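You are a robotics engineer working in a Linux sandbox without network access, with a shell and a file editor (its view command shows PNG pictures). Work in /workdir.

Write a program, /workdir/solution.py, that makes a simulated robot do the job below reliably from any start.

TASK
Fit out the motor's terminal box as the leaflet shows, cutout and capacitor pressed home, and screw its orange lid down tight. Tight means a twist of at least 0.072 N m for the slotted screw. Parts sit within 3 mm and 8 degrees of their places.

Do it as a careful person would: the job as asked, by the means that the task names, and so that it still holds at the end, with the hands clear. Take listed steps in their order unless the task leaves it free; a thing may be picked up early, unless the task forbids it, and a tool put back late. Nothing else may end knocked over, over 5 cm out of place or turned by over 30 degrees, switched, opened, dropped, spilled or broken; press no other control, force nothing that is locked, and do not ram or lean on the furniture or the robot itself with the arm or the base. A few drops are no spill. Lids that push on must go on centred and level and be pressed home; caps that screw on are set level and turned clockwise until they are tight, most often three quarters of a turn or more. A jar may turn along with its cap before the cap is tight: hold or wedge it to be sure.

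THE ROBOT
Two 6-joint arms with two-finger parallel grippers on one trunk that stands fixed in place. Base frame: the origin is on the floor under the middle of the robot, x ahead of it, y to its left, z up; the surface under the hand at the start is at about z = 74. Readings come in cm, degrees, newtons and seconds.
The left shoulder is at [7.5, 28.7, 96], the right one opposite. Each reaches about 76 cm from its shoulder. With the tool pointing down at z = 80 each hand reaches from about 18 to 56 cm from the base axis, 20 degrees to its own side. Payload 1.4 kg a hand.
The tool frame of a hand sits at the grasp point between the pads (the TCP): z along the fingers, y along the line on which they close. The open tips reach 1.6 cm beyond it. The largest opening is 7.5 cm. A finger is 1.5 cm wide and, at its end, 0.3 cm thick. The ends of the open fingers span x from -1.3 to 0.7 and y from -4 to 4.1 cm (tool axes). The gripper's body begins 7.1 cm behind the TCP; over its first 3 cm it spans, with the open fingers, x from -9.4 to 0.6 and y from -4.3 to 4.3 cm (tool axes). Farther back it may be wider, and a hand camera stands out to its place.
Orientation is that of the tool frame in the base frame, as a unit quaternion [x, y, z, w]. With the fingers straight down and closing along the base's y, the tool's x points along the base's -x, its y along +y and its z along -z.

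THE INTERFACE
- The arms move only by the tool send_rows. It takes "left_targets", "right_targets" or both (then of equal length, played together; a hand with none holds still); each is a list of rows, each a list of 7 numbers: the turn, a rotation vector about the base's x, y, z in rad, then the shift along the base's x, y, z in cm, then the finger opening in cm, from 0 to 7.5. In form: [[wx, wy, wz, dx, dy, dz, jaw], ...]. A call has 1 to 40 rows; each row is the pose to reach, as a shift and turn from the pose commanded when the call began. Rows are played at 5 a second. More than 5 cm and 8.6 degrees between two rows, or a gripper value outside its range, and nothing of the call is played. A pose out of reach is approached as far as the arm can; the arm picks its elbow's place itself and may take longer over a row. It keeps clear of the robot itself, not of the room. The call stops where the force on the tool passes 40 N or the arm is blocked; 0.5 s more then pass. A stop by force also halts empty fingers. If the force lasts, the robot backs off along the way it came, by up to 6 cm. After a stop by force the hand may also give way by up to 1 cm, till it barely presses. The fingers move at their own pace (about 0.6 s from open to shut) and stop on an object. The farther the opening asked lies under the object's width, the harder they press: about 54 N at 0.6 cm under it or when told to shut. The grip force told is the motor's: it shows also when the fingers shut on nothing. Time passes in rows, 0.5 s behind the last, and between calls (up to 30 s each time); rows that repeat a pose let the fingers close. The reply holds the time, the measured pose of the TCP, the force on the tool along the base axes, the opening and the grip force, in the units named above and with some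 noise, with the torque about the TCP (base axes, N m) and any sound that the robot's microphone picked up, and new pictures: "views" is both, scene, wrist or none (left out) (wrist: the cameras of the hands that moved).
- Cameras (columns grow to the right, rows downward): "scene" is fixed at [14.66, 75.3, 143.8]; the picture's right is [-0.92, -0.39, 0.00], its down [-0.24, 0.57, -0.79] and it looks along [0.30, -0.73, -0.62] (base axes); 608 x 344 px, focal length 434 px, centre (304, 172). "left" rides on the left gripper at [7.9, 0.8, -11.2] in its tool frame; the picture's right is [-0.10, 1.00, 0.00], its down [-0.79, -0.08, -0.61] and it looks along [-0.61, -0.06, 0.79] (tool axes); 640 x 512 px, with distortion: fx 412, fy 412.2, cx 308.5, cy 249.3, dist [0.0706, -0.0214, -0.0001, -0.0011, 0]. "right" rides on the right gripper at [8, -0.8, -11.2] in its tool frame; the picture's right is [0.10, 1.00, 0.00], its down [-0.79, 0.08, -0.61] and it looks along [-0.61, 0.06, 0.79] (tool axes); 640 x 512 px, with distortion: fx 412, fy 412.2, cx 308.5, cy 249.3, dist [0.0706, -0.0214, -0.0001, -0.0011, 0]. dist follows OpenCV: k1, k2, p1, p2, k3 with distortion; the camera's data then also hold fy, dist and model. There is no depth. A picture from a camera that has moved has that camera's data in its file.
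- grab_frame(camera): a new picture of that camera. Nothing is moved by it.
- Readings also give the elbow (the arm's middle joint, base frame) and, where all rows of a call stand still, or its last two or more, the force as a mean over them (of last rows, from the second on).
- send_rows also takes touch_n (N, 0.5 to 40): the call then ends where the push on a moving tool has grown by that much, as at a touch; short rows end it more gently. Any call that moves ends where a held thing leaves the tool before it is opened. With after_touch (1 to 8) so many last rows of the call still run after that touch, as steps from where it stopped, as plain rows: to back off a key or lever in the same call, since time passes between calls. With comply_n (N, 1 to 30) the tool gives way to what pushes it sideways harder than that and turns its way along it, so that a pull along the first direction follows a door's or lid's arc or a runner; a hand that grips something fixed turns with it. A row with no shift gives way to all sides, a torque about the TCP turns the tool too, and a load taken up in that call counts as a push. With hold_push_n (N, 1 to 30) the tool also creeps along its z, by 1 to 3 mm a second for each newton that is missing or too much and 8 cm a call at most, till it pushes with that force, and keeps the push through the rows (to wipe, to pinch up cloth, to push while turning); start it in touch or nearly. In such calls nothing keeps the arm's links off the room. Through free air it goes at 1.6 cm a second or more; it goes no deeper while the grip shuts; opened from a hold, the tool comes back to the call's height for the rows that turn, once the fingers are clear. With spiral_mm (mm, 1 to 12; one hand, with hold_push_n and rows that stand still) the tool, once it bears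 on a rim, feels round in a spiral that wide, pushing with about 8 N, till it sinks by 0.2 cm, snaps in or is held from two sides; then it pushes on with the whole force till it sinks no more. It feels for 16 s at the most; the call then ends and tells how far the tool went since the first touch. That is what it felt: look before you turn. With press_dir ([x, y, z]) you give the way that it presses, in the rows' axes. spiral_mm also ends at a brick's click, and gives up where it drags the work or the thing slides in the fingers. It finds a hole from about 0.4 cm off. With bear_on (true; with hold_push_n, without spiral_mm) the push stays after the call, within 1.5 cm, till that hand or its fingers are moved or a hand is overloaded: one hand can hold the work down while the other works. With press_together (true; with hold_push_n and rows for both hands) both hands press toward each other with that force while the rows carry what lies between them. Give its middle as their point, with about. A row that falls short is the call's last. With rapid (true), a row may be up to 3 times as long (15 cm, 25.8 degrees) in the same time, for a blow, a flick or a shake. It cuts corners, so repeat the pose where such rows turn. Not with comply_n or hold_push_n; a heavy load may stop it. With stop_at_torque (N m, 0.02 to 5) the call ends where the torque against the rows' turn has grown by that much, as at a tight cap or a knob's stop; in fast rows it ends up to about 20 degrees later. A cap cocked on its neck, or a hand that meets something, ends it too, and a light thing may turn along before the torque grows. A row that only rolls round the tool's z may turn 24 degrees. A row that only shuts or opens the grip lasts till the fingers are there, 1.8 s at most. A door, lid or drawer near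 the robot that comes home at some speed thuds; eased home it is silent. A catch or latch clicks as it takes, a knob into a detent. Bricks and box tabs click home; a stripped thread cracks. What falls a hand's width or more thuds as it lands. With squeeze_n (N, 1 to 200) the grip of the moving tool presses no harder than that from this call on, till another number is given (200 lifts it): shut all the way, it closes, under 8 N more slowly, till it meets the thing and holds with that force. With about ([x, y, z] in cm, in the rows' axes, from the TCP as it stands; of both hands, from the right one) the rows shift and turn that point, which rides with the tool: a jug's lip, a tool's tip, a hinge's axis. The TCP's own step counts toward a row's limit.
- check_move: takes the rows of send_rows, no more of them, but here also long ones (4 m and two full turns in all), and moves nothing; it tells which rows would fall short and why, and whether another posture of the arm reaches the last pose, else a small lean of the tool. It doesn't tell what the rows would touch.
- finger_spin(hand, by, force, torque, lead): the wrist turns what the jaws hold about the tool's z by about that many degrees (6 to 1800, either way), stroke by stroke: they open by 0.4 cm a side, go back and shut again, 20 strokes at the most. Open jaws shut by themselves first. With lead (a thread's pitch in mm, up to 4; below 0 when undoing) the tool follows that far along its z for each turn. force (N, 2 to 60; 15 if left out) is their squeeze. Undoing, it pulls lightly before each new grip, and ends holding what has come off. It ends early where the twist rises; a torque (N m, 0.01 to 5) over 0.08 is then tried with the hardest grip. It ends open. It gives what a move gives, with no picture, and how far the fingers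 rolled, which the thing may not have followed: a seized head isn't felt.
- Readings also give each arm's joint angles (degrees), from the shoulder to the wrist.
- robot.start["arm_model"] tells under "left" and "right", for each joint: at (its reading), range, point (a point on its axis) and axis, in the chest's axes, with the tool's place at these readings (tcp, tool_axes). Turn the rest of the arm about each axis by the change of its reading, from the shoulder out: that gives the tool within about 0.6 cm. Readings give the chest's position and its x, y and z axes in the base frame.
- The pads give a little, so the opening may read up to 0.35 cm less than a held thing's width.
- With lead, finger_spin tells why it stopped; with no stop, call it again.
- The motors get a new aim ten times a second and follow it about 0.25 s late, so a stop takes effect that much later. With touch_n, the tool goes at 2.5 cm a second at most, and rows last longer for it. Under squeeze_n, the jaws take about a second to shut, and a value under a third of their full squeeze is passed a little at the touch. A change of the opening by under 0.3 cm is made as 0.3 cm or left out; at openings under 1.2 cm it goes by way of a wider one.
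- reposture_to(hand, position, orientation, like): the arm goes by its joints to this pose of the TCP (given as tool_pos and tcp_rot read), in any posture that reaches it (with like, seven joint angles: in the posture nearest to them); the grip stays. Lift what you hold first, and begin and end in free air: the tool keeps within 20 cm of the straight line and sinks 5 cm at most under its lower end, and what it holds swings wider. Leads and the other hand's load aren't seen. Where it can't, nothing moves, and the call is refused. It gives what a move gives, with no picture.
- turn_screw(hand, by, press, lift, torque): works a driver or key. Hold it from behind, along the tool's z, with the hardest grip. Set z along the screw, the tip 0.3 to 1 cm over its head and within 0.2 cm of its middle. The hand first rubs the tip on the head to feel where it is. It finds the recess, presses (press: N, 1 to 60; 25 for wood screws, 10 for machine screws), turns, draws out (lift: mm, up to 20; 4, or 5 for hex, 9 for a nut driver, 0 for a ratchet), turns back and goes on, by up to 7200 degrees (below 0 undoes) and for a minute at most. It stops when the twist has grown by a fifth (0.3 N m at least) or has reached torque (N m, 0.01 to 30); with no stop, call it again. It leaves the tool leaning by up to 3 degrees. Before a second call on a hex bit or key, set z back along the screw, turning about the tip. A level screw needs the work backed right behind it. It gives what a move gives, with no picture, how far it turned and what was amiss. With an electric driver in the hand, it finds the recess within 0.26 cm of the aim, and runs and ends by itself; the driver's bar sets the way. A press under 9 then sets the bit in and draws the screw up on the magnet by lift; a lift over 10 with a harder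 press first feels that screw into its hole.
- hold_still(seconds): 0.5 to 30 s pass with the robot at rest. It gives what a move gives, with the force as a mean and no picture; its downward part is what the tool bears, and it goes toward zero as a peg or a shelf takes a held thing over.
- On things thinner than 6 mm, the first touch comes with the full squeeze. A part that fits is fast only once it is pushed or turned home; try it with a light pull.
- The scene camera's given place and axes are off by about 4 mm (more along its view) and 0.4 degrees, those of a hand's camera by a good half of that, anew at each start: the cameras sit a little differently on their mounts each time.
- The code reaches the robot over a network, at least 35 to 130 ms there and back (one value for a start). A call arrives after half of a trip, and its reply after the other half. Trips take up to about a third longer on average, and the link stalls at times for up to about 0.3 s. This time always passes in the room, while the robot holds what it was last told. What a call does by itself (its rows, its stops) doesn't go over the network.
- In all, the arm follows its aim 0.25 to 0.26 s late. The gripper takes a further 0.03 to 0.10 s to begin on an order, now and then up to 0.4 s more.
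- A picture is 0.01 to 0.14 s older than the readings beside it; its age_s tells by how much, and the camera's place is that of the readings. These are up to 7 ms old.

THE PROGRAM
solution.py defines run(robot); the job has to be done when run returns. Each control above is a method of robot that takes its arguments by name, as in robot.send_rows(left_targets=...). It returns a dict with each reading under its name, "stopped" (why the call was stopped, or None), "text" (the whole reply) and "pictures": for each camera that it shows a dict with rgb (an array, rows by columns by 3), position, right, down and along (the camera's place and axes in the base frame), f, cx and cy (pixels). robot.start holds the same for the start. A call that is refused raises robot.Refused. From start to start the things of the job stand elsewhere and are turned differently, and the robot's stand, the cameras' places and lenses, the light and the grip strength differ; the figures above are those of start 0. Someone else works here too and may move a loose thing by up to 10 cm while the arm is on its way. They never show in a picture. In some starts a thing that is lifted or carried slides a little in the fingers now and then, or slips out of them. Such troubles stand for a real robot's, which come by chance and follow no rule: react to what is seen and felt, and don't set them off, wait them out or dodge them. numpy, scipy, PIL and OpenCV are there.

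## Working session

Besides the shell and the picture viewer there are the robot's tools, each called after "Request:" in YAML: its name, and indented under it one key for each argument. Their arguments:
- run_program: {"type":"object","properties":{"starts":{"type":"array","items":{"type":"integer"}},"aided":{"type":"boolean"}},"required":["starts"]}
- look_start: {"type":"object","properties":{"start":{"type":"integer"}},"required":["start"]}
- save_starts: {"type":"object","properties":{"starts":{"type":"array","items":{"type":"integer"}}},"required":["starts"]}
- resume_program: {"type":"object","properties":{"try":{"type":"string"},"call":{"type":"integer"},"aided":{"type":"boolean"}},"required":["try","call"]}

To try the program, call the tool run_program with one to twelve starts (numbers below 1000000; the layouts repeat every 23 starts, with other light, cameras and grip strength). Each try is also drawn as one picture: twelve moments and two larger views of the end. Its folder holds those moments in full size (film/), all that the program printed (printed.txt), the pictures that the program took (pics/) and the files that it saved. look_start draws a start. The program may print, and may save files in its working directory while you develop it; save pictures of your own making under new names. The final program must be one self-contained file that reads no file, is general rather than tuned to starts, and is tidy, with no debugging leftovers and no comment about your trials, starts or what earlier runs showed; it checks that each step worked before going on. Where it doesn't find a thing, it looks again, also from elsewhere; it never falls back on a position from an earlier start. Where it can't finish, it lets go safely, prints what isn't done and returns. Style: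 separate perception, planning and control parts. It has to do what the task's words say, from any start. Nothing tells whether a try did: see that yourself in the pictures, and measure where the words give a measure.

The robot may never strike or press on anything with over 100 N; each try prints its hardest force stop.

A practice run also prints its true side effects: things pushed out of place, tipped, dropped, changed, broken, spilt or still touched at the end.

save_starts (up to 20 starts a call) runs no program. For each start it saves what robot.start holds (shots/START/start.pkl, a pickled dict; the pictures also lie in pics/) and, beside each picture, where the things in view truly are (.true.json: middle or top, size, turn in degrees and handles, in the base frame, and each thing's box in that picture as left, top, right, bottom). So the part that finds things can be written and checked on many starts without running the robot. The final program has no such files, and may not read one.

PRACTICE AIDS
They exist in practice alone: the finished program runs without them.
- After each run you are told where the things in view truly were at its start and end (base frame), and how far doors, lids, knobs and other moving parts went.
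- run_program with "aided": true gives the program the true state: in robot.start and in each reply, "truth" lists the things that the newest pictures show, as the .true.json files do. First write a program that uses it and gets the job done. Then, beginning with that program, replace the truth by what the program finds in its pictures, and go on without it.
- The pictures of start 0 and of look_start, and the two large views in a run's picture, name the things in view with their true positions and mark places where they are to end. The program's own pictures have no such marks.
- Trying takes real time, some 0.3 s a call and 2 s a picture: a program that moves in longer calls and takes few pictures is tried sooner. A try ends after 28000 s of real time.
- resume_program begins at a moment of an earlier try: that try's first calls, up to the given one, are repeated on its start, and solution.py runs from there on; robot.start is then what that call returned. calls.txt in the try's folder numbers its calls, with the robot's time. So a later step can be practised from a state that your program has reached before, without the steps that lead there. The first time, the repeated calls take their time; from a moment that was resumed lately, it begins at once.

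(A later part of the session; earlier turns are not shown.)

Request:
run_program:
  starts: [0,1,2,3,5,7,10,11,12,13]
  aided: true

```text
start 0: the program ran to its end; ended at 124 s after 63 calls; force stops 0; side effects: none; picture: runs/054_start0/film.png
truly, at the start (base frame, cm): terminal block middle [41.1, 12.1, 74.7], turned 88.0 degrees; cable grommet middle [29.9, 19.4, 74.9], turned -162.0 degrees; hooded box lid middle [60.3, -17.2, 75.7], turned 174.0 degrees; thermal cutout middle [40.2, 34.3, 74.8], turned -170.0 degrees; run capacitor middle [31.5, 6.4, 75.5], turned 4.0 degrees; slotted screw middle [30.9, 28.5, 74.4], turned 167.0 degrees; slotted screw middle [38.1, -1.2, 74.4], turned -68.0 degrees; slotted screw middle [32.9, -10.1, 74.3], turned 148.0 degrees; slotted screw middle [37.0, -14.5, 74.3], turned 166.0 degrees; open pump motor middle [50.5, 9.1, 81.3], turned -90.0 degrees; blue wound pole middle [40.1, -35.0, 76.8], turned 0.0 degrees; blue wound pole middle [47.1, -35.0, 76.8], turned 0.0 degrees; cross screwdriver middle [57.7, -35.5, 84.8], turned -107.0 degrees; yellow wound pole middle [40.1, -42.0, 76.8], turned 0.0 degrees; yellow wound pole middle [47.1, -42.0, 76.8], turned 0.0 degrees; flat screwdriver middle [60.0, 33.2, 85.3], turned -86.0 degrees
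truly, at the end (base frame, cm): terminal block middle [41.1, 12.1, 74.7], turned 88.0 degrees; cable grommet middle [29.9, 19.4, 74.9], turned -162.0 degrees; hooded box lid middle [60.3, -17.2, 75.7], turned 174.0 degrees; thermal cutout middle [40.2, 34.3, 74.8], turned -170.0 degrees; run capacitor middle [31.5, 6.4, 75.5], turned 4.0 degrees; slotted screw middle [30.9, 28.5, 74.4], turned 167.0 degrees; slotted screw middle [32.9, -10.1, 74.3], turned 148.0 degrees; slotted screw middle [37.0, -14.5, 74.3], turned 166.0 degrees; red wound pole middle [40.1, -49.0, 76.8], turned 0.0 degrees; yellow wound pole middle [40.1, -42.0, 76.8], turned 0.0 degrees; blue wound pole middle [40.1, -35.0, 76.8], turned 0.0 degrees; open pump motor middle [50.5, 9.1, 81.3], turned -90.0 degrees; red wound pole middle [47.1, -49.0, 76.8], turned 0.0 degrees; yellow wound pole middle [47.1, -42.0, 76.8], turned 0.0 degrees; blue wound pole middle [47.1, -35.0, 76.8], turned 0.0 degrees; cross screwdriver middle [57.7, -35.5, 84.8], turned -107.0 degrees
CHECKPOINT survey call 63 t=123.7
[ 0.61 -0.17  0.07] ['left', 'right'] [6, 7] 26
WRONG [] MISSED [] 9

start 1: the program ran to its end; ended at 125 s after 64 calls; force stops 0; side effects: none; picture: runs/054_start1/film.png
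truly, at the start (base frame, cm): terminal block middle [44.2, 11.0, 74.7], turned 164.0 degrees; cable grommet middle [33.9, 17.0, 74.9], turned -128.0 degrees; hooded box lid middle [55.5, -29.0, 75.7], turned -15.0 degrees; thermal cutout middle [41.8, 15.8, 74.9], turned 120.0 degrees; run capacitor middle [54.6, 12.2, 75.5], turned 17.0 degrees; slotted screw middle [40.0, -4.2, 74.3], turned 103.0 degrees; slotted screw middle [34.6, 3.1, 74.3], turned 158.0 degrees; slotted screw middle [30.1, -29.0, 74.4], turned 37.0 degrees; slotted screw middle [30.6, -12.5, 74.3], turned -106.0 degrees; open pump motor middle [50.5, -5.9, 81.3], turned -90.0 degrees; flat screwdriver middle [60.0, 18.2, 85.3], turned -86.0 degrees
truly, at the end (base frame, cm): terminal block middle [44.2, 11.0, 74.7], turned 164.0 degrees; cable grommet middle [33.9, 17.0, 74.9], turned -128.0 degrees; hooded box lid middle [55.5, -29.0, 75.7], turned -15.0 degrees; run capacitor middle [54.6, 12.2, 75.5], turned 17.0 degrees; flat screwdriver middle [60.0, 18.2, 85.3], turned -86.0 degrees; open pump motor middle [50.5, -5.9, 81.3], turned -90.0 degrees; blue wound pole middle [40.1, -50.0, 76.8], turned 0.0 degrees; yellow wound pole middle [40.1, -57.0, 76.8], turned 0.0 degrees; red wound pole middle [40.1, -64.0, 76.8], turned 0.0 degrees; blue wound pole middle [47.1, -50.0, 76.8], turned 0.0 degrees; yellow wound pole middle [47.1, -57.0, 76.8], turned 0.0 degrees; cross screwdriver middle [57.7, -50.5, 84.8], turned -107.0 degrees; leaflet middle [81.5, 3.7, 87.3], turned -100.0 degrees; red wound pole middle [47.1, -64.0, 76.8], turned 0.0 degrees
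CHECKPOINT survey call 64 t=125.3
[-0.12  0.02 -0.03] ['left', 'right'] [6, 6] 25
WRONG [] MISSED [] 9

start 2: the program ran to its end; ended at 140 s after 62 calls; force stops 0; side effects: none; picture: runs/054_start2/film.png
truly, at the start (base frame, cm): terminal block middle [21.0, 62.3, 74.7], turned 24.0 degrees; cable grommet middle [11.7, 60.5, 74.9], turned 143.0 degrees; hooded box lid middle [52.4, 33.7, 75.7], turned 117.0 degrees; thermal cutout middle [-6.1, 60.1, 74.9], turned 122.0 degrees; run capacitor middle [5.4, 62.4, 75.5], turned -120.0 degrees; slotted screw middle [27.1, 24.7, 74.4], turned -153.0 degrees; open pump motor middle [29.3, 49.2, 81.3], turned -45.0 degrees; flat screwdriver middle [18.9, 72.9, 85.3], turned -41.0 degrees; red wound pole middle [63.0, 0.8, 76.8], turned 45.0 degrees; yellow wound pole middle [58.1, 5.8, 76.8], turned 45.0 degrees; leaflet middle [51.3, 69.9, 87.3], turned -34.0 degrees; blue wound pole middle [53.1, 10.7, 76.8], turned 45.0 degrees
truly, at the end (base frame, cm): cable grommet middle [11.7, 60.5, 74.9], turned 143.0 degrees; hooded box lid middle [52.4, 33.7, 75.7], turned 117.0 degrees; thermal cutout middle [-6.1, 60.1, 74.9], turned 122.0 degrees; run capacitor middle [5.4, 62.4, 75.5], turned -120.0 degrees; flat screwdriver middle [18.9, 72.9, 85.3], turned -41.0 degrees
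CHECKPOINT survey call 62 t=140.2
[0.71 0.32 0.47] ['left', 'right'] [5, 5] 23
WRONG [] MISSED [] 9

start 3: the program ran to its end; ended at 140 s after 69 calls; force stops 0; side effects: none; picture: runs/054_start3/film.png
truly, at the start (base frame, cm): terminal block middle [40.5, 16.2, 74.7], turned -112.0 degrees; cable grommet middle [49.7, 41.5, 74.9], turned -68.0 degrees; hooded box lid middle [52.1, -11.5, 75.7], turned 173.0 degrees; thermal cutout middle [30.6, 29.9, 74.9], turned -138.0 degrees; run capacitor middle [65.7, 15.1, 75.5], turned -35.0 degrees; slotted screw middle [35.8, 28.9, 74.3], turned 150.0 degrees; slotted screw middle [29.6, 8.4, 74.3], turned -176.0 degrees; slotted screw middle [39.5, 30.7, 74.4], turned -102.0 degrees; slotted screw middle [39.5, 22.1, 74.3], turned 130.0 degrees; yellow wound pole middle [40.1, -32.0, 76.8], turned 0.0 degrees; blue wound pole middle [40.1, -25.0, 76.8], turned 0.0 degrees; yellow wound pole middle [47.1, -32.0, 76.8], turned 0.0 degrees; blue wound pole middle [47.1, -25.0, 76.8], turned 0.0 degrees; red wound pole middle [40.1, -39.0, 76.8], turned 0.0 degrees; red wound pole middle [47.1, -39.0, 76.8], turned 0.0 degrees; cross screwdriver middle [57.7, -25.5, 84.8], turned -107.0 degrees
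truly, at the end (base frame, cm): terminal block middle [40.5, 16.2, 74.7], turned -112.0 degrees; cable grommet middle [49.7, 41.5, 74.9], turned -68.0 degrees; hooded box lid middle [52.1, -11.5, 75.7], turned 173.0 degrees; thermal cutout middle [30.6, 29.9, 74.9], turned -138.0 degrees; run capacitor middle [65.7, 15.1, 75.5], turned -35.0 degrees; slotted screw middle [29.6, 8.4, 74.3], turned -176.0 degrees; slotted screw middle [39.5, 30.7, 74.4], turned -102.0 degrees; open pump motor middle [50.5, 19.1, 81.3], turned -90.0 degrees; red wound pole middle [40.1, -39.0, 76.8], turned 0.0 degrees; yellow wound pole middle [40.1, -32.0, 76.8], turned 0.0 degrees; blue wound pole middle [40.1, -25.0, 76.8], turned 0.0 degrees; red wound pole middle [47.1, -39.0, 76.8], turned 0.0 degrees; cross screwdriver middle [57.7, -25.5, 84.8], turned -107.0 degrees; blue wound pole middle [47.1, -25.0, 76.8], turned 0.0 degrees; slot wedge middle [39.5, -70.0, 77.1], turned 0.0 degrees; yellow wound pole middle [47.1, -32.0, 76.8], turned 0.0 degrees
CHECKPOINT survey call 69 t=140.1
[ 0.4  -0.04 -0.02] ['left', 'right'] [7, 3] 26
WRONG [] MISSED [] 9

start 5: the program ran to its end; ended at 146 s after 69 calls; force stops 0; side effects: none; picture: runs/054_start5/film.png
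truly, at the start (base frame, cm): terminal block middle [35.5, -17.3, 74.7], turned -159.0 degrees; cable grommet middle [49.0, -6.3, 74.9], turned -123.0 degrees; hooded box lid middle [45.7, -57.1, 75.7], turned 133.0 degrees; thermal cutout middle [56.8, -13.1, 74.9], turned -96.0 degrees; run capacitor middle [65.8, -21.7, 75.5], turned -45.0 degrees; slotted screw middle [26.5, -22.7, 74.3], turned -160.0 degrees; slotted screw middle [52.9, -7.5, 74.4], turned -166.0 degrees; slotted screw middle [39.8, -22.7, 74.4], turned 125.0 degrees; slotted screw middle [39.1, -12.9, 74.4], turned -115.0 degrees; open pump motor middle [49.2, -29.3, 81.3], turned -135.0 degrees; cross screwdriver middle [22.7, -65.9, 84.8], turned -152.0 degrees; blue wound pole middle [10.7, -53.1, 76.8], turned -45.0 degrees; blue wound pole middle [15.7, -58.1, 76.8], turned -45.0 degrees; yellow wound pole middle [10.7, -63.0, 76.8], turned -45.0 degrees
truly, at the end (base frame, cm): terminal block middle [35.5, -17.3, 74.7], turned -159.0 degrees; cable grommet middle [49.0, -6.3, 74.9], turned -123.0 degrees; hooded box lid middle [45.7, -57.1, 75.7], turned 133.0 degrees; thermal cutout middle [56.8, -13.1, 74.9], turned -96.0 degrees; run capacitor middle [65.8, -21.7, 75.5], turned -45.0 degrees; cross screwdriver middle [22.7, -65.9, 84.8], turned -152.0 degrees; blue wound pole middle [10.7, -53.1, 76.8], turned -45.0 degrees; blue wound pole middle [15.7, -58.1, 76.8], turned -45.0 degrees; open pump motor middle [49.2, -29.3, 81.3], turned -135.0 degrees; insulating disc middle [15.9, -72.5, 74.9], turned -135.0 degrees
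CHECKPOINT survey call 69 t=146.0
[-0.24 -0.16 -0.29] ['left', 'right'] [6, 9] 26
WRONG [] MISSED [] 9

start 7: the program ran to its end; ended at 150 s after 70 calls; force stops 0; side effects: none; picture: runs/054_start7/film.png
truly, at the start (base frame, cm): terminal block middle [30.6, 14.9, 74.7], turned 70.0 degrees; hooded box lid middle [62.8, -10.1, 75.7], turned 179.0 degrees; thermal cutout middle [31.6, 22.6, 74.9], turned 141.0 degrees; run capacitor middle [37.4, 18.3, 75.5], turned 121.0 degrees; slotted screw middle [38.4, 11.5, 74.4], turned 169.0 degrees; slotted screw middle [49.9, -14.9, 74.4], turned 124.0 degrees; slotted screw middle [30.3, 2.0, 74.4], turned 146.0 degrees; slotted screw middle [33.5, 7.5, 74.3], turned 54.0 degrees; open pump motor middle [50.5, 19.1, 81.3], turned -90.0 degrees; blue wound pole middle [40.1, -25.0, 76.8], turned 0.0 degrees; blue wound pole middle [47.1, -25.0, 76.8], turned 0.0 degrees; yellow wound pole middle [40.1, -32.0, 76.8], turned 0.0 degrees; cross screwdriver middle [57.7, -25.5, 84.8], turned -107.0 degrees; yellow wound pole middle [47.1, -32.0, 76.8], turned 0.0 degrees; red wound pole middle [40.1, -39.0, 76.8], turned 0.0 degrees; flat screwdriver middle [60.0, 43.2, 85.3], turned -86.0 degrees
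truly, at the end (base frame, cm): terminal block middle [30.6, 14.9, 74.7], turned 70.0 degrees; hooded box lid middle [62.8, -10.1, 75.7], turned 179.0 degrees; thermal cutout middle [31.6, 22.6, 74.9], turned 141.0 degrees; run capacitor middle [37.4, 18.3, 75.5], turned 121.0 degrees; red wound pole middle [47.1, -39.0, 76.8], turned 0.0 degrees; slot wedge middle [39.4, -70.0, 77.1], turned 0.0 degrees
  [65 t=136.0] left hand out of reach, approached as far as the arm can: row 6 (row 6: the arm would meet the other arm; short by 2.2 cm and 4.0 degrees)
CHECKPOINT survey call 70 t=149.9
[-0.42  0.11 -0.08] ['left', 'right'] [6, 5] 25
WRONG [] MISSED [('cable grommet', [50.1, 32.8])] 8

start 10: the program ran to its end; ended at 134 s after 66 calls; force stops 0; side effects: none; picture: runs/054_start10/film.png
truly, at the start (base frame, cm): terminal block middle [34.1, -2.1, 74.7], turned -159.0 degrees; cable grommet middle [40.0, 9.3, 74.9], turned 54.0 degrees; hooded box lid middle [58.9, -30.8, 75.7], turned 9.0 degrees; run capacitor middle [34.6, 5.8, 75.5], turned -91.0 degrees; slotted screw middle [45.9, -37.1, 74.3], turned -163.0 degrees; slotted screw middle [39.6, -9.6, 74.3], turned -177.0 degrees; slotted screw middle [49.5, -36.3, 74.3], turned 143.0 degrees; slotted screw middle [33.8, -11.7, 74.3], turned -97.0 degrees; yellow wound pole middle [40.1, -52.0, 76.8], turned 0.0 degrees; blue wound pole middle [40.1, -45.0, 76.8], turned 0.0 degrees; red wound pole middle [40.1, -59.0, 76.8], turned 0.0 degrees; open pump motor middle [50.5, -0.9, 81.3], turned -90.0 degrees; yellow wound pole middle [47.1, -52.0, 76.8], turned 0.0 degrees; blue wound pole middle [47.1, -45.0, 76.8], turned 0.0 degrees; red wound pole middle [47.1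, -59.0, 76.8], turned 0.0 degrees; cross screwdriver middle [57.7, -45.5, 84.8], turned -107.0 degrees
truly, at the end (base frame, cm): terminal block middle [34.1, -2.1, 74.7], turned -159.0 degrees; cable grommet middle [40.0, 9.3, 74.9], turned 54.0 degrees; hooded box lid middle [58.9, -30.8, 75.7], turned 9.0 degrees; thermal cutout middle [46.6, 20.7, 74.9], turned 147.0 degrees; run capacitor middle [34.6, 5.8, 75.5], turned -91.0 degrees; slotted screw middle [49.5, -36.3, 74.3], turned 143.0 degrees; flat screwdriver middle [60.0, 23.2, 85.3], turned -86.0 degrees; blue wound pole middle [40.1, -45.0, 76.8], turned 0.0 degrees; open pump motor middle [50.5, -0.9, 81.3], turned -90.0 degrees; yellow wound pole middle [40.1, -52.0, 76.8], turned 0.0 degrees; red wound pole middle [40.1, -59.0, 76.8], turned 0.0 degrees; blue wound pole middle [47.1, -45.0, 76.8], turned 0.0 degrees; yellow wound pole middle [47.1, -52.0, 76.8], turned 0.0 degrees; red wound pole middle [47.1, -59.0, 76.8], turned 0.0 degrees; cross screwdriver middle [57.7, -45.5, 84.8], turned -107.0 degrees
CHECKPOINT survey call 66 t=134.4
[-0.02 -0.11  0.08] ['left', 'right'] [7, 6] 26
WRONG [] MISSED [] 9

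start 11: the program ran to its end; ended at 127 s after 62 calls; force stops 0; side effects: none; picture: runs/054_start11/film.png
truly, at the start (base frame, cm): terminal block middle [29.9, -23.6, 74.7], turned -5.0 degrees; cable grommet middle [17.5, -27.0, 74.9], turned -173.0 degrees; hooded box lid middle [32.4, -48.5, 75.7], turned 57.0 degrees; thermal cutout middle [53.6, 0.1, 74.9], turned -57.0 degrees; run capacitor middle [54.2, -8.4, 75.5], turned 170.0 degrees; slotted screw middle [34.7, -10.8, 74.3], turned 75.0 degrees; open pump motor middle [42.1, -29.3, 81.3], turned -135.0 degrees; cross screwdriver middle [15.7, -65.9, 84.8], turned -152.0 degrees; leaflet middle [57.2, -54.4, 87.3], turned -127.0 degrees
truly, at the end (base frame, cm): terminal block middle [29.9, -23.6, 74.7], turned -5.0 degrees; cable grommet middle [17.5, -27.0, 74.9], turned -173.0 degrees; hooded box lid middle [32.4, -48.5, 75.7], turned 57.0 degrees; run capacitor middle [54.2, -8.4, 75.5], turned 170.0 degrees; slotted screw middle [17.1, -36.5, 74.3], turned 92.0 degrees; slotted screw middle [34.7, -10.8, 74.3], turned 75.0 degrees; flat screwdriver middle [65.9, -18.9, 85.3], turned -131.0 degrees
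CHECKPOINT survey call 62 t=127.1
[0.77 0.03 0.16] ['right'] [1, 6] 25
WRONG [] MISSED [] 9

start 12: the program ran to its end; ended at 122 s after 64 calls; force stops 0; side effects: none; picture: runs/054_start12/film.png
truly, at the start (base frame, cm): terminal block middle [59.5, 14.8, 74.7], turned -143.0 degrees; cable grommet middle [33.3, 20.7, 74.9], turned 25.0 degrees; hooded box lid middle [52.6, -21.7, 75.7], turned 103.0 degrees; thermal cutout middle [47.6, 15.3, 74.9], turned 137.0 degrees; run capacitor middle [32.5, 6.4, 75.5], turned -149.0 degrees; slotted screw middle [32.5, -5.1, 74.4], turned 170.0 degrees; slotted screw middle [36.2, -1.4, 74.3], turned 134.0 degrees; slotted screw middle [66.0, -27.7, 74.3], turned 36.0 degrees; slotted screw middle [38.5, -6.0, 74.3], turned 150.0 degrees; open pump motor middle [50.5, -0.9, 81.3], turned -90.0 degrees; flat screwdriver middle [60.0, 23.2, 85.3], turned -86.0 degrees; blue wound pole middle [40.1, -45.0, 76.8], turned 0.0 degrees; blue wound pole middle [47.1, -45.0, 76.8], turned 0.0 degrees; cross screwdriver middle [57.7, -45.5, 84.8], turned -107.0 degrees
truly, at the end (base frame, cm): terminal block middle [59.5, 14.8, 74.7], turned -143.0 degrees; cable grommet middle [33.3, 20.7, 74.9], turned 25.0 degrees; hooded box lid middle [52.6, -21.7, 75.7], turned 103.0 degrees; thermal cutout middle [47.6, 15.3, 74.9], turned 137.0 degrees; run capacitor middle [32.5, 6.4, 75.5], turned -149.0 degrees; slotted screw middle [32.5, -5.1, 74.4], turned 170.0 degrees; slotted screw middle [36.2, -1.4, 74.3], turned 134.0 degrees; slotted screw middle [66.0, -27.7, 74.3], turned 36.0 degrees; slotted screw middle [38.5, -6.0, 74.3], turned 150.0 degrees; blue wound pole middle [40.1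, -45.0, 76.8], turned 0.0 degrees; yellow wound pole middle [40.1, -52.0, 76.8], turned 0.0 degrees; red wound pole middle [40.1, -59.0, 76.8], turned 0.0 degrees; blue wound pole middle [47.1, -45.0, 76.8], turned 0.0 degrees; yellow wound pole middle [47.1, -52.0, 76.8], turned 0.0 degrees; open pump motor middle [50.5, -0.9, 81.3], turned -90.0 degrees; red wound pole middle [47.1, -59.0, 76.8], turned 0.0 degrees
CHECKPOINT survey call 64 t=122.4
[ 0.21 -0.03 -0.08] ['left', 'right'] [6, 6] 26
WRONG [] MISSED [] 9

start 13: the program ran to its end; ended at 128 s after 64 calls; force stops 0; side effects: none; picture: runs/054_start13/film.png
truly, at the start (base frame, cm): terminal block middle [60.3, 14.1, 74.7], turned -160.0 degrees; cable grommet middle [30.5, 30.4, 74.9], turned 29.0 degrees; hooded box lid middle [54.1, -28.2, 75.7], turned 4.0 degrees; thermal cutout middle [40.6, 1.2, 74.9], turned -88.0 degrees; run capacitor middle [50.4, 22.9, 75.5], turned -164.0 degrees; slotted screw middle [61.9, -18.5, 74.4], turned -46.0 degrees; slotted screw middle [36.7, -17.9, 74.3], turned 152.0 degrees; slotted screw middle [35.7, 4.5, 74.4], turned -69.0 degrees; slotted screw middle [35.4, -2.0, 74.3], turned -178.0 degrees; open pump motor middle [50.5, -0.9, 81.3], turned -90.0 degrees; flat screwdriver middle [60.0, 23.2, 85.3], turned -86.0 degrees
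truly, at the end (base frame, cm): terminal block middle [60.3, 14.1, 74.7], turned -160.0 degrees; cable grommet middle [30.5, 30.4, 74.9], turned 29.0 degrees; hooded box lid middle [54.1, -28.2, 75.7], turned 4.0 degrees; thermal cutout middle [40.6, 1.2, 74.9], turned -88.0 degrees; run capacitor middle [50.4, 22.9, 75.5], turned -164.0 degrees; slotted screw middle [36.7, -17.9, 74.3], turned 152.0 degrees; slotted screw middle [35.4, -2.0, 74.3], turned -178.0 degrees; blue wound pole middle [40.1, -45.0, 76.8], turned 0.0 degrees; yellow wound pole middle [40.1, -52.0, 76.8], turned 0.0 degrees; red wound pole middle [40.1, -59.0, 76.8], turned 0.0 degrees; open pump motor middle [50.5, -0.9, 81.3], turned -90.0 degrees; blue wound pole middle [47.1, -45.0, 76.8], turned 0.0 degrees; yellow wound pole middle [47.1, -52.0, 76.8], turned 0.0 degrees; red wound pole middle [47.1, -59.0, 76.8], turned 0.0 degrees; cross screwdriver middle [57.7, -45.5, 84.8], turned -107.0 degrees
CHECKPOINT survey call 64 t=128.2
[ 0.19 -0.09 -0.06] ['left', 'right'] [7, 7] 26
WRONG [] MISSED [] 9
```

Request:
run_program:
  starts: [14,15,16,17,18,19,20,21,22]
  aided: true

```text
start 14: the program ran to its end; ended at 148 s after 67 calls; force stops 0; side effects: none; picture: runs/055_start14/film.png
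truly, at the start (base frame, cm): terminal block middle [39.1, -17.1, 74.7], turned -164.0 degrees; cable grommet middle [49.1, -1.3, 74.9], turned 93.0 degrees; hooded box lid middle [32.3, -64.1, 75.7], turned 88.0 degrees; run capacitor middle [58.9, -9.7, 75.5], turned -83.0 degrees; slotted screw middle [44.0, -11.1, 74.4], turned 70.0 degrees; slotted screw middle [47.1, -42.2, 74.4], turned 73.0 degrees; slotted screw middle [33.1, -24.1, 74.4], turned -21.0 degrees; slotted screw middle [30.4, -21.4, 74.3], turned 102.0 degrees; cross screwdriver middle [15.7, -65.9, 84.8], turned -152.0 degrees; open pump motor middle [42.1, -29.3, 81.3], turned -135.0 degrees; blue wound pole middle [8.6, -58.1, 76.8], turned -45.0 degrees; leaflet middle [65.8, -49.8, 87.3], turned -117.0 degrees
truly, at the end (base frame, cm): terminal block middle [39.1, -17.1, 74.7], turned -164.0 degrees; cable grommet middle [49.1, -1.3, 74.9], turned 93.0 degrees; hooded box lid middle [32.3, -64.1, 75.7], turned 88.0 degrees; thermal cutout middle [32.2, -11.6, 74.9], turned -178.0 degrees; run capacitor middle [58.9, -9.7, 75.5], turned -83.0 degrees; slotted screw middle [47.1, -42.2, 74.4], turned 73.0 degrees; cross screwdriver middle [15.7, -65.9, 84.8], turned -152.0 degrees; blue wound pole middle [8.6, -58.1, 76.8], turned -45.0 degrees; flat screwdriver middle [65.9, -18.9, 85.3], turned -131.0 degrees; open pump motor middle [42.1, -29.3, 81.3], turned -135.0 degrees
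CHECKPOINT survey call 67 t=147.7
[-0.41  0.05 -0.09] ['left', 'right'] [5, 7] 26
WRONG [] MISSED [] 9

start 15: the program ran to its end; ended at 137 s after 65 calls; force stops 0; side effects: none; picture: runs/055_start15/film.png
truly, at the start (base frame, cm): terminal block middle [38.5, 4.1, 74.7], turned -163.0 degrees; cable grommet middle [36.3, -21.7, 74.9], turned -35.0 degrees; hooded box lid middle [48.7, -30.4, 75.7], turned 70.0 degrees; thermal cutout middle [45.4, 31.3, 74.9], turned 167.0 degrees; run capacitor middle [48.4, 23.8, 75.5], turned 89.0 degrees; slotted screw middle [38.6, 17.3, 74.4], turned 5.0 degrees; slotted screw middle [39.5, -3.4, 74.3], turned 166.0 degrees; slotted screw middle [37.8, -8.3, 74.3], turned 160.0 degrees; slotted screw middle [29.9, -2.8, 74.3], turned 136.0 degrees; open pump motor middle [50.5, -0.9, 81.3], turned -90.0 degrees; flat screwdriver middle [60.0, 23.2, 85.3], turned -86.0 degrees; blue wound pole middle [40.1, -45.0, 76.8], turned 0.0 degrees; blue wound pole middle [47.1, -45.0, 76.8], turned 0.0 degrees
truly, at the end (base frame, cm): terminal block middle [38.5, 4.1, 74.7], turned -163.0 degrees; cable grommet middle [36.3, -21.7, 74.9], turned -35.0 degrees; hooded box lid middle [48.7, -30.4, 75.7], turned 70.0 degrees; thermal cutout middle [45.4, 31.3, 74.9], turned 167.0 degrees; run capacitor middle [48.4, 23.8, 75.5], turned 89.0 degrees; blue wound pole middle [40.1, -45.0, 76.8], turned 0.0 degrees; open pump motor middle [50.5, -0.9, 81.3], turned -90.0 degrees; yellow wound pole middle [40.1, -52.0, 76.8], turned 0.0 degrees; red wound pole middle [40.1, -59.0, 76.8], turned 0.0 degrees; blue wound pole middle [47.1, -45.0, 76.8], turned 0.0 degrees; yellow wound pole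 middle [47.1, -52.0, 76.8], turned 0.0 degrees; red wound pole middle [47.1, -59.0, 76.8], turned 0.0 degrees; cross screwdriver middle [57.7, -45.5, 84.8], turned -107.0 degrees
CHECKPOINT survey call 65 t=136.4
[ 0.5  -0.1  -0.03] ['left', 'right'] [7, 5] 26
WRONG [] MISSED [] 9

start 16: the program ran to its end; ended at 131 s after 67 calls; force stops 0; side effects: none; picture: runs/055_start16/film.png
truly, at the start (base frame, cm): terminal block middle [20.3, -25.3, 74.7], turned 113.0 degrees; cable grommet middle [39.2, -14.9, 74.9], turned 176.0 degrees; hooded box lid middle [32.2, -55.4, 75.7], turned 156.0 degrees; thermal cutout middle [45.6, 3.0, 74.9], turned -172.0 degrees; run capacitor middle [47.1, -8.2, 75.5], turned 140.0 degrees; slotted screw middle [48.3, -43.4, 74.4], turned 15.0 degrees; slotted screw middle [45.9, -40.5, 74.3], turned 84.0 degrees; slotted screw middle [26.9, -46.3, 74.3], turned 164.0 degrees; slotted screw middle [27.2, -18.2, 74.3], turned -10.0 degrees; open pump motor middle [42.1, -29.3, 81.3], turned -135.0 degrees; cross screwdriver middle [15.7, -65.9, 84.8], turned -152.0 degrees; blue wound pole middle [8.6, -58.1, 76.8], turned -45.0 degrees; blue wound pole middle [3.6, -53.1, 76.8], turned -45.0 degrees; yellow wound pole middle [3.6, -63.0, 76.8], turned -45.0 degrees; yellow wound pole middle [-1.3, -58.1, 76.8], turned -45.0 degrees; leaflet middle [68.1, -48.3, 87.3], turned -134.0 degrees
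truly, at the end (base frame, cm): terminal block middle [20.3, -25.3, 74.7], turned 113.0 degrees; cable grommet middle [39.2, -14.9, 74.9], turned 176.0 degrees; hooded box lid middle [32.2, -55.4, 75.7], turned 156.0 degrees; thermal cutout middle [45.6, 3.0, 74.9], turned -172.0 degrees; run capacitor middle [47.1, -8.2, 75.5], turned 140.0 degrees; slotted screw middle [48.3, -43.4, 74.4], turned 15.0 degrees; cross screwdriver middle [15.7, -65.9, 84.8], turned -152.0 degrees; blue wound pole middle [8.6, -58.1, 76.8], turned -45.0 degrees; blue wound pole middle [3.6, -53.1, 76.8], turned -45.0 degrees; yellow wound pole middle [3.6, -63.0, 76.8], turned -45.0 degrees; open pump motor middle [42.1, -29.3, 81.3], turned -135.0 degrees; yellow wound pole middle [-1.3, -58.1, 76.8], turned -45.0 degrees; insulating disc middle [8.8, -72.5, 74.9], turned -135.0 degrees; red wound pole middle [-1.3, -68.0, 76.8], turned -45.0 degrees; red wound pole middle [-6.3, -63.0, 76.8], turned -45.0 degrees
CHECKPOINT survey call 67 t=131.0
[ 0.06  0.07 -0.22] ['left', 'right'] [6, 6] 26
WRONG [] MISSED [] 9

start 17: the program ran to its end; ended at 126 s after 64 calls; force stops 0; side effects: none; picture: runs/055_start17/film.png
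truly, at the start (base frame, cm): terminal block middle [31.7, 24.0, 74.7], turned -136.0 degrees; cable grommet middle [50.4, 28.9, 74.9], turned 2.0 degrees; hooded box lid middle [66.9, -28.8, 75.7], turned 102.0 degrees; thermal cutout middle [59.2, 31.0, 74.9], turned -147.0 degrees; run capacitor middle [43.8, 25.1, 75.5], turned -155.0 degrees; slotted screw middle [30.3, -16.9, 74.4], turned -95.0 degrees; slotted screw middle [41.0, 11.1, 74.4], turned 87.0 degrees; slotted screw middle [37.0, -22.4, 74.3], turned 58.0 degrees; slotted screw middle [40.0, -33.2, 74.4], turned 178.0 degrees; open pump motor middle [50.5, -0.9, 81.3], turned -90.0 degrees; flat screwdriver middle [60.0, 23.2, 85.3], turned -86.0 degrees
truly, at the end (base frame, cm): terminal block middle [31.7, 24.0, 74.7], turned -136.0 degrees; cable grommet middle [50.4, 28.9, 74.9], turned 2.0 degrees; hooded box lid middle [66.9, -28.8, 75.7], turned 102.0 degrees; thermal cutout middle [59.2, 31.0, 74.9], turned -147.0 degrees; run capacitor middle [43.8, 25.1, 75.5], turned -155.0 degrees; slotted screw middle [30.3, -16.9, 74.4], turned -95.0 degrees; open pump motor middle [50.5, -0.9, 81.3], turned -90.0 degrees; blue wound pole middle [40.1, -45.0, 76.8], turned 0.0 degrees; yellow wound pole middle [40.1, -52.0, 76.8], turned 0.0 degrees; red wound pole middle [40.1, -59.0, 76.8], turned 0.0 degrees; blue wound pole middle [47.1, -45.0, 76.8], turned 0.0 degrees; yellow wound pole middle [47.1, -52.0, 76.8], turned 0.0 degrees; red wound pole middle [47.1, -59.0, 76.8], turned 0.0 degrees; cross screwdriver middle [57.7, -45.5, 84.8], turned -107.0 degrees
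CHECKPOINT survey call 64 t=125.5
[ 0.17  0.04 -0.  ] ['left', 'right'] [7, 6] 26
WRONG [] MISSED [] 9

start 18: the program ran to its end; ended at 128 s after 64 calls; force stops 0; side effects: none; picture: runs/055_start18/film.png
truly, at the start (base frame, cm): terminal block middle [57.9, 21.3, 74.7], turned -31.0 degrees; cable grommet middle [35.1, 32.0, 74.9], turned -118.0 degrees; hooded box lid middle [50.8, -0.2, 75.7], turned 178.0 degrees; thermal cutout middle [33.2, 42.8, 74.9], turned 54.0 degrees; run capacitor middle [40.8, 55.2, 75.5], turned -69.0 degrees; slotted screw middle [26.8, 9.2, 74.3], turned -85.0 degrees; slotted screw middle [32.6, 3.8, 74.4], turned 27.0 degrees; slotted screw middle [51.3, 9.5, 74.4], turned 13.0 degrees; yellow wound pole middle [42.1, -27.0, 76.8], turned 0.0 degrees; red wound pole middle [42.1, -34.0, 76.8], turned 0.0 degrees; yellow wound pole middle [35.1, -27.0, 76.8], turned 0.0 degrees; red wound pole middle [35.1, -34.0, 76.8], turned 0.0 degrees; blue wound pole middle [42.1, -20.0, 76.8], turned 0.0 degrees; blue wound pole middle [35.1, -20.0, 76.8], turned 0.0 degrees; cross screwdriver middle [52.7, -20.5, 84.8], turned -107.0 degrees; insulating disc middle [52.5, -30.0, 74.9], turned -90.0 degrees
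truly, at the end (base frame, cm): terminal block middle [57.9, 21.3, 74.7], turned -31.0 degrees; cable grommet middle [35.1, 32.0, 74.9], turned -118.0 degrees; hooded box lid middle [50.8, -0.2, 75.7], turned 178.0 degrees; thermal cutout middle [33.2, 42.8, 74.9], turned 54.0 degrees; run capacitor middle [40.8, 55.2, 75.5], turned -69.0 degrees; red wound pole middle [35.1, -34.0, 76.8], turned 0.0 degrees; slot wedge middle [34.5, -65.0, 77.1], turned 0.0 degrees; yellow wound pole middle [35.1, -27.0, 76.8], turned 0.0 degrees; red wound pole middle [42.1, -34.0, 76.8], turned 0.0 degrees; slot wedge middle [39.5, -65.0, 77.1], turned 0.0 degrees; yellow wound pole middle [42.1, -27.0, 76.8], turned 0.0 degrees; blue wound pole middle [35.1, -20.0, 76.8], turned 0.0 degrees
CHECKPOINT survey call 64 t=128.3
[ 0.39 -0.18  0.04] ['left', 'right'] [5, 7] 26
WRONG [] MISSED [] 9

start 19: the program ran to its end; ended at 139 s after 66 calls; force stops 0; side effects: none; picture: runs/055_start19/film.png
truly, at the start (base frame, cm): terminal block middle [35.1, 8.3, 74.7], turned -117.0 degrees; cable grommet middle [44.3, -4.2, 74.9], turned 113.0 degrees; hooded box lid middle [65.3, -17.5, 75.7], turned 114.0 degrees; thermal cutout middle [46.1, 40.3, 74.9], turned -82.0 degrees; run capacitor middle [52.9, 31.8, 75.5], turned 31.0 degrees; slotted screw middle [39.8, -4.4, 74.3], turned 109.0 degrees; slotted screw middle [38.4, -9.7, 74.3], turned -114.0 degrees; slotted screw middle [44.1, 13.1, 74.3], turned 154.0 degrees; open pump motor middle [55.5, 4.1, 81.3], turned -90.0 degrees; blue wound pole middle [45.1, -40.0, 76.8], turned 0.0 degrees
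truly, at the end (base frame, cm): terminal block middle [35.1, 8.3, 74.7], turned -117.0 degrees; cable grommet middle [44.3, -4.2, 74.9], turned 113.0 degrees; hooded box lid middle [65.3, -17.5, 75.7], turned 114.0 degrees; thermal cutout middle [46.1, 40.3, 74.9], turned -82.0 degrees; run capacitor middle [52.9, 31.8, 75.5], turned 31.0 degrees; yellow wound pole middle [45.1, -47.0, 76.8], turned 0.0 degrees; red wound pole middle [45.1, -54.0, 76.8], turned 0.0 degrees; blue wound pole middle [45.1, -40.0, 76.8], turned 0.0 degrees; flat screwdriver middle [65.0, 28.2, 85.3], turned -86.0 degrees; yellow wound pole middle [52.1, -47.0, 76.8], turned 0.0 degrees; red wound pole middle [52.1, -54.0, 76.8], turned 0.0 degrees; blue wound pole middle [52.1, -40.0, 76.8], turned 0.0 degrees; open pump motor middle [55.5, 4.1, 81.3], turned -90.0 degrees
CHECKPOINT survey call 66 t=138.6
[ 0.2  -0.02 -0.05] ['left', 'right'] [7, 5] 26
WRONG [] MISSED [] 9

start 20: the program ran to its end; ended at 124 s after 63 calls; force stops 0; side effects: none; picture: runs/055_start20/film.png
truly, at the start (base frame, cm): terminal block middle [39.8, 12.9, 74.7], turned -81.0 degrees; cable grommet middle [59.8, -4.4, 74.9], turned 72.0 degrees; hooded box lid middle [57.7, -26.1, 75.7], turned -112.0 degrees; thermal cutout middle [40.0, 21.8, 74.9], turned 87.0 degrees; run capacitor middle [36.2, 32.7, 75.5], turned 91.0 degrees; slotted screw middle [38.6, -5.2, 74.3], turned -112.0 degrees; slotted screw middle [35.5, 16.4, 74.3], turned 128.0 degrees; slotted screw middle [52.9, -15.9, 74.4], turned -14.0 degrees; slotted screw middle [33.1, -4.2, 74.4], turned 161.0 degrees; blue wound pole middle [40.1, -40.0, 76.8], turned 0.0 degrees; yellow wound pole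 middle [40.1, -47.0, 76.8], turned 0.0 degrees; red wound pole middle [40.1, -54.0, 76.8], turned 0.0 degrees; blue wound pole middle [47.1, -40.0, 76.8], turned 0.0 degrees; yellow wound pole middle [47.1, -47.0, 76.8], turned 0.0 degrees; cross screwdriver middle [57.7, -40.5, 84.8], turned -107.0 degrees; red wound pole middle [47.1, -54.0, 76.8], turned 0.0 degrees
truly, at the end (base frame, cm): terminal block middle [39.8, 12.9, 74.7], turned -81.0 degrees; cable grommet middle [59.8, -4.4, 74.9], turned 72.0 degrees; hooded box lid middle [57.7, -26.1, 75.7], turned -112.0 degrees; thermal cutout middle [40.0, 21.8, 74.9], turned 87.0 degrees; run capacitor middle [36.2, 32.7, 75.5], turned 91.0 degrees; slotted screw middle [38.6, -5.2, 74.3], turned -112.0 degrees; slotted screw middle [33.1, -4.2, 74.4], turned 161.0 degrees; yellow wound pole middle [40.1, -47.0, 76.8], turned 0.0 degrees; blue wound pole middle [40.1, -40.0, 76.8], turned 0.0 degrees; red wound pole middle [40.1, -54.0, 76.8], turned 0.0 degrees; yellow wound pole middle [47.1, -47.0, 76.8], turned 0.0 degrees; blue wound pole middle [47.1, -40.0, 76.8], turned 0.0 degrees; red wound pole middle [47.1, -54.0, 76.8], turned 0.0 degrees; open pump motor middle [50.5, 4.1, 81.3], turned -90.0 degrees; cross screwdriver middle [57.7, -40.5, 84.8], turned -107.0 degrees
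CHECKPOINT survey call 63 t=123.6
[ 0.11 -0.13 -0.02] ['left', 'right'] [7, 7] 26
WRONG [] MISSED [] 9

start 21: the program ran to its end; ended at 135 s after 65 calls; force stops 0; side effects: none; picture: runs/055_start21/film.png
truly, at the start (base frame, cm): terminal block middle [35.3, -4.7, 74.7], turned 57.0 degrees; cable grommet middle [60.9, -0.5, 74.9], turned -66.0 degrees; hooded box lid middle [53.5, -24.4, 75.7], turned 87.0 degrees; thermal cutout middle [44.0, 25.9, 74.9], turned -80.0 degrees; run capacitor middle [36.7, 2.8, 75.5], turned -24.0 degrees; slotted screw middle [50.6, 20.2, 74.3], turned 167.0 degrees; slotted screw middle [48.7, -13.8, 74.4], turned 91.0 degrees; slotted screw middle [35.9, -10.8, 74.3], turned 177.0 degrees; slotted screw middle [52.6, -9.1, 74.4], turned 43.0 degrees; blue wound pole middle [40.1, -40.0, 76.8], turned 0.0 degrees; open pump motor middle [50.5, 4.1, 81.3], turned -90.0 degrees; blue wound pole middle [47.1, -40.0, 76.8], turned 0.0 degrees; cross screwdriver middle [57.7, -40.5, 84.8], turned -107.0 degrees; yellow wound pole middle [40.1, -47.0, 76.8], turned 0.0 degrees; yellow wound pole middle [47.1, -47.0, 76.8], turned 0.0 degrees; red wound pole middle [40.1, -54.0, 76.8], turned 0.0 degrees
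truly, at the end (base frame, cm): terminal block middle [35.3, -4.7, 74.7], turned 57.0 degrees; cable grommet middle [60.9, -0.5, 74.9], turned -66.0 degrees; hooded box lid middle [53.5, -24.4, 75.7], turned 87.0 degrees; run capacitor middle [36.7, 2.8, 75.5], turned -24.0 degrees; slotted screw middle [48.7, -13.8, 74.4], turned 91.0 degrees; slotted screw middle [35.9, -10.8, 74.3], turned 177.0 degrees; yellow wound pole middle [40.1, -47.0, 76.8], turned 0.0 degrees; blue wound pole middle [40.1, -40.0, 76.8], turned 0.0 degrees; red wound pole middle [40.1, -54.0, 76.8], turned 0.0 degrees; open pump motor middle [50.5, 4.1, 81.3], turned -90.0 degrees; yellow wound pole middle [47.1, -47.0, 76.8], turned 0.0 degrees; blue wound pole middle [47.1, -40.0, 76.8], turned 0.0 degrees; red wound pole middle [47.1, -54.0, 76.8], turned 0.0 degrees; cross screwdriver middle [57.7, -40.5, 84.8], turned -107.0 degrees
CHECKPOINT survey call 65 t=134.5
[-0.14 -0.06 -0.11] ['left', 'right'] [7, 7] 26
WRONG [] MISSED [] 9

start 22: the program ran to its end; ended at 124 s after 62 calls; force stops 0; side effects: none; picture: runs/055_start22/film.png
truly, at the start (base frame, cm): terminal block middle [43.9, -11.1, 74.7], turned -20.0 degrees; cable grommet middle [53.3, -11.6, 74.9], turned 101.0 degrees; hooded box lid middle [28.4, -50.5, 75.7], turned 144.0 degrees; thermal cutout middle [36.7, -26.1, 74.9], turned -82.0 degrees; run capacitor middle [59.0, -4.7, 75.5], turned -169.0 degrees; slotted screw middle [38.2, -58.8, 74.4], turned 141.0 degrees; slotted screw middle [24.7, -27.0, 74.3], turned 79.0 degrees; slotted screw middle [28.6, -38.2, 74.3], turned -151.0 degrees; open pump motor middle [42.1, -36.3, 81.3], turned -135.0 degrees; blue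 wound pole middle [3.6, -60.2, 76.8], turned -45.0 degrees
truly, at the end (base frame, cm): terminal block middle [43.9, -11.1, 74.7], turned -20.0 degrees; cable grommet middle [53.3, -11.6, 74.9], turned 101.0 degrees; hooded box lid middle [28.4, -50.5, 75.7], turned 144.0 degrees; thermal cutout middle [36.7, -26.1, 74.9], turned -82.0 degrees; run capacitor middle [59.0, -4.7, 75.5], turned -169.0 degrees; slotted screw middle [38.2, -58.8, 74.4], turned 141.0 degrees; slotted screw middle [24.7, -27.0, 74.3], turned 79.0 degrees; slotted screw middle [28.6, -38.2, 74.3], turned -151.0 degrees; slotted screw middle [46.5, -46.6, 74.4], turned 169.0 degrees; cross screwdriver middle [15.7, -73.0, 84.8], turned -152.0 degrees; blue wound pole middle [3.6, -60.2, 76.8], turned -45.0 degrees; blue wound pole middle [8.6, -65.1, 76.8], turned -45.0 degrees; open pump motor middle [42.1, -36.3, 81.3], turned -135.0 degrees; yellow wound pole middle [-1.3, -65.1, 76.8], turned -45.0 degrees; yellow wound pole middle [3.6, -70.1, 76.8], turned -45.0 degrees
CHECKPOINT survey call 62 t=124.2
[-0.41 -0.03 -0.34] ['left', 'right'] [7, 6] 26
WRONG [] MISSED [] 9
```

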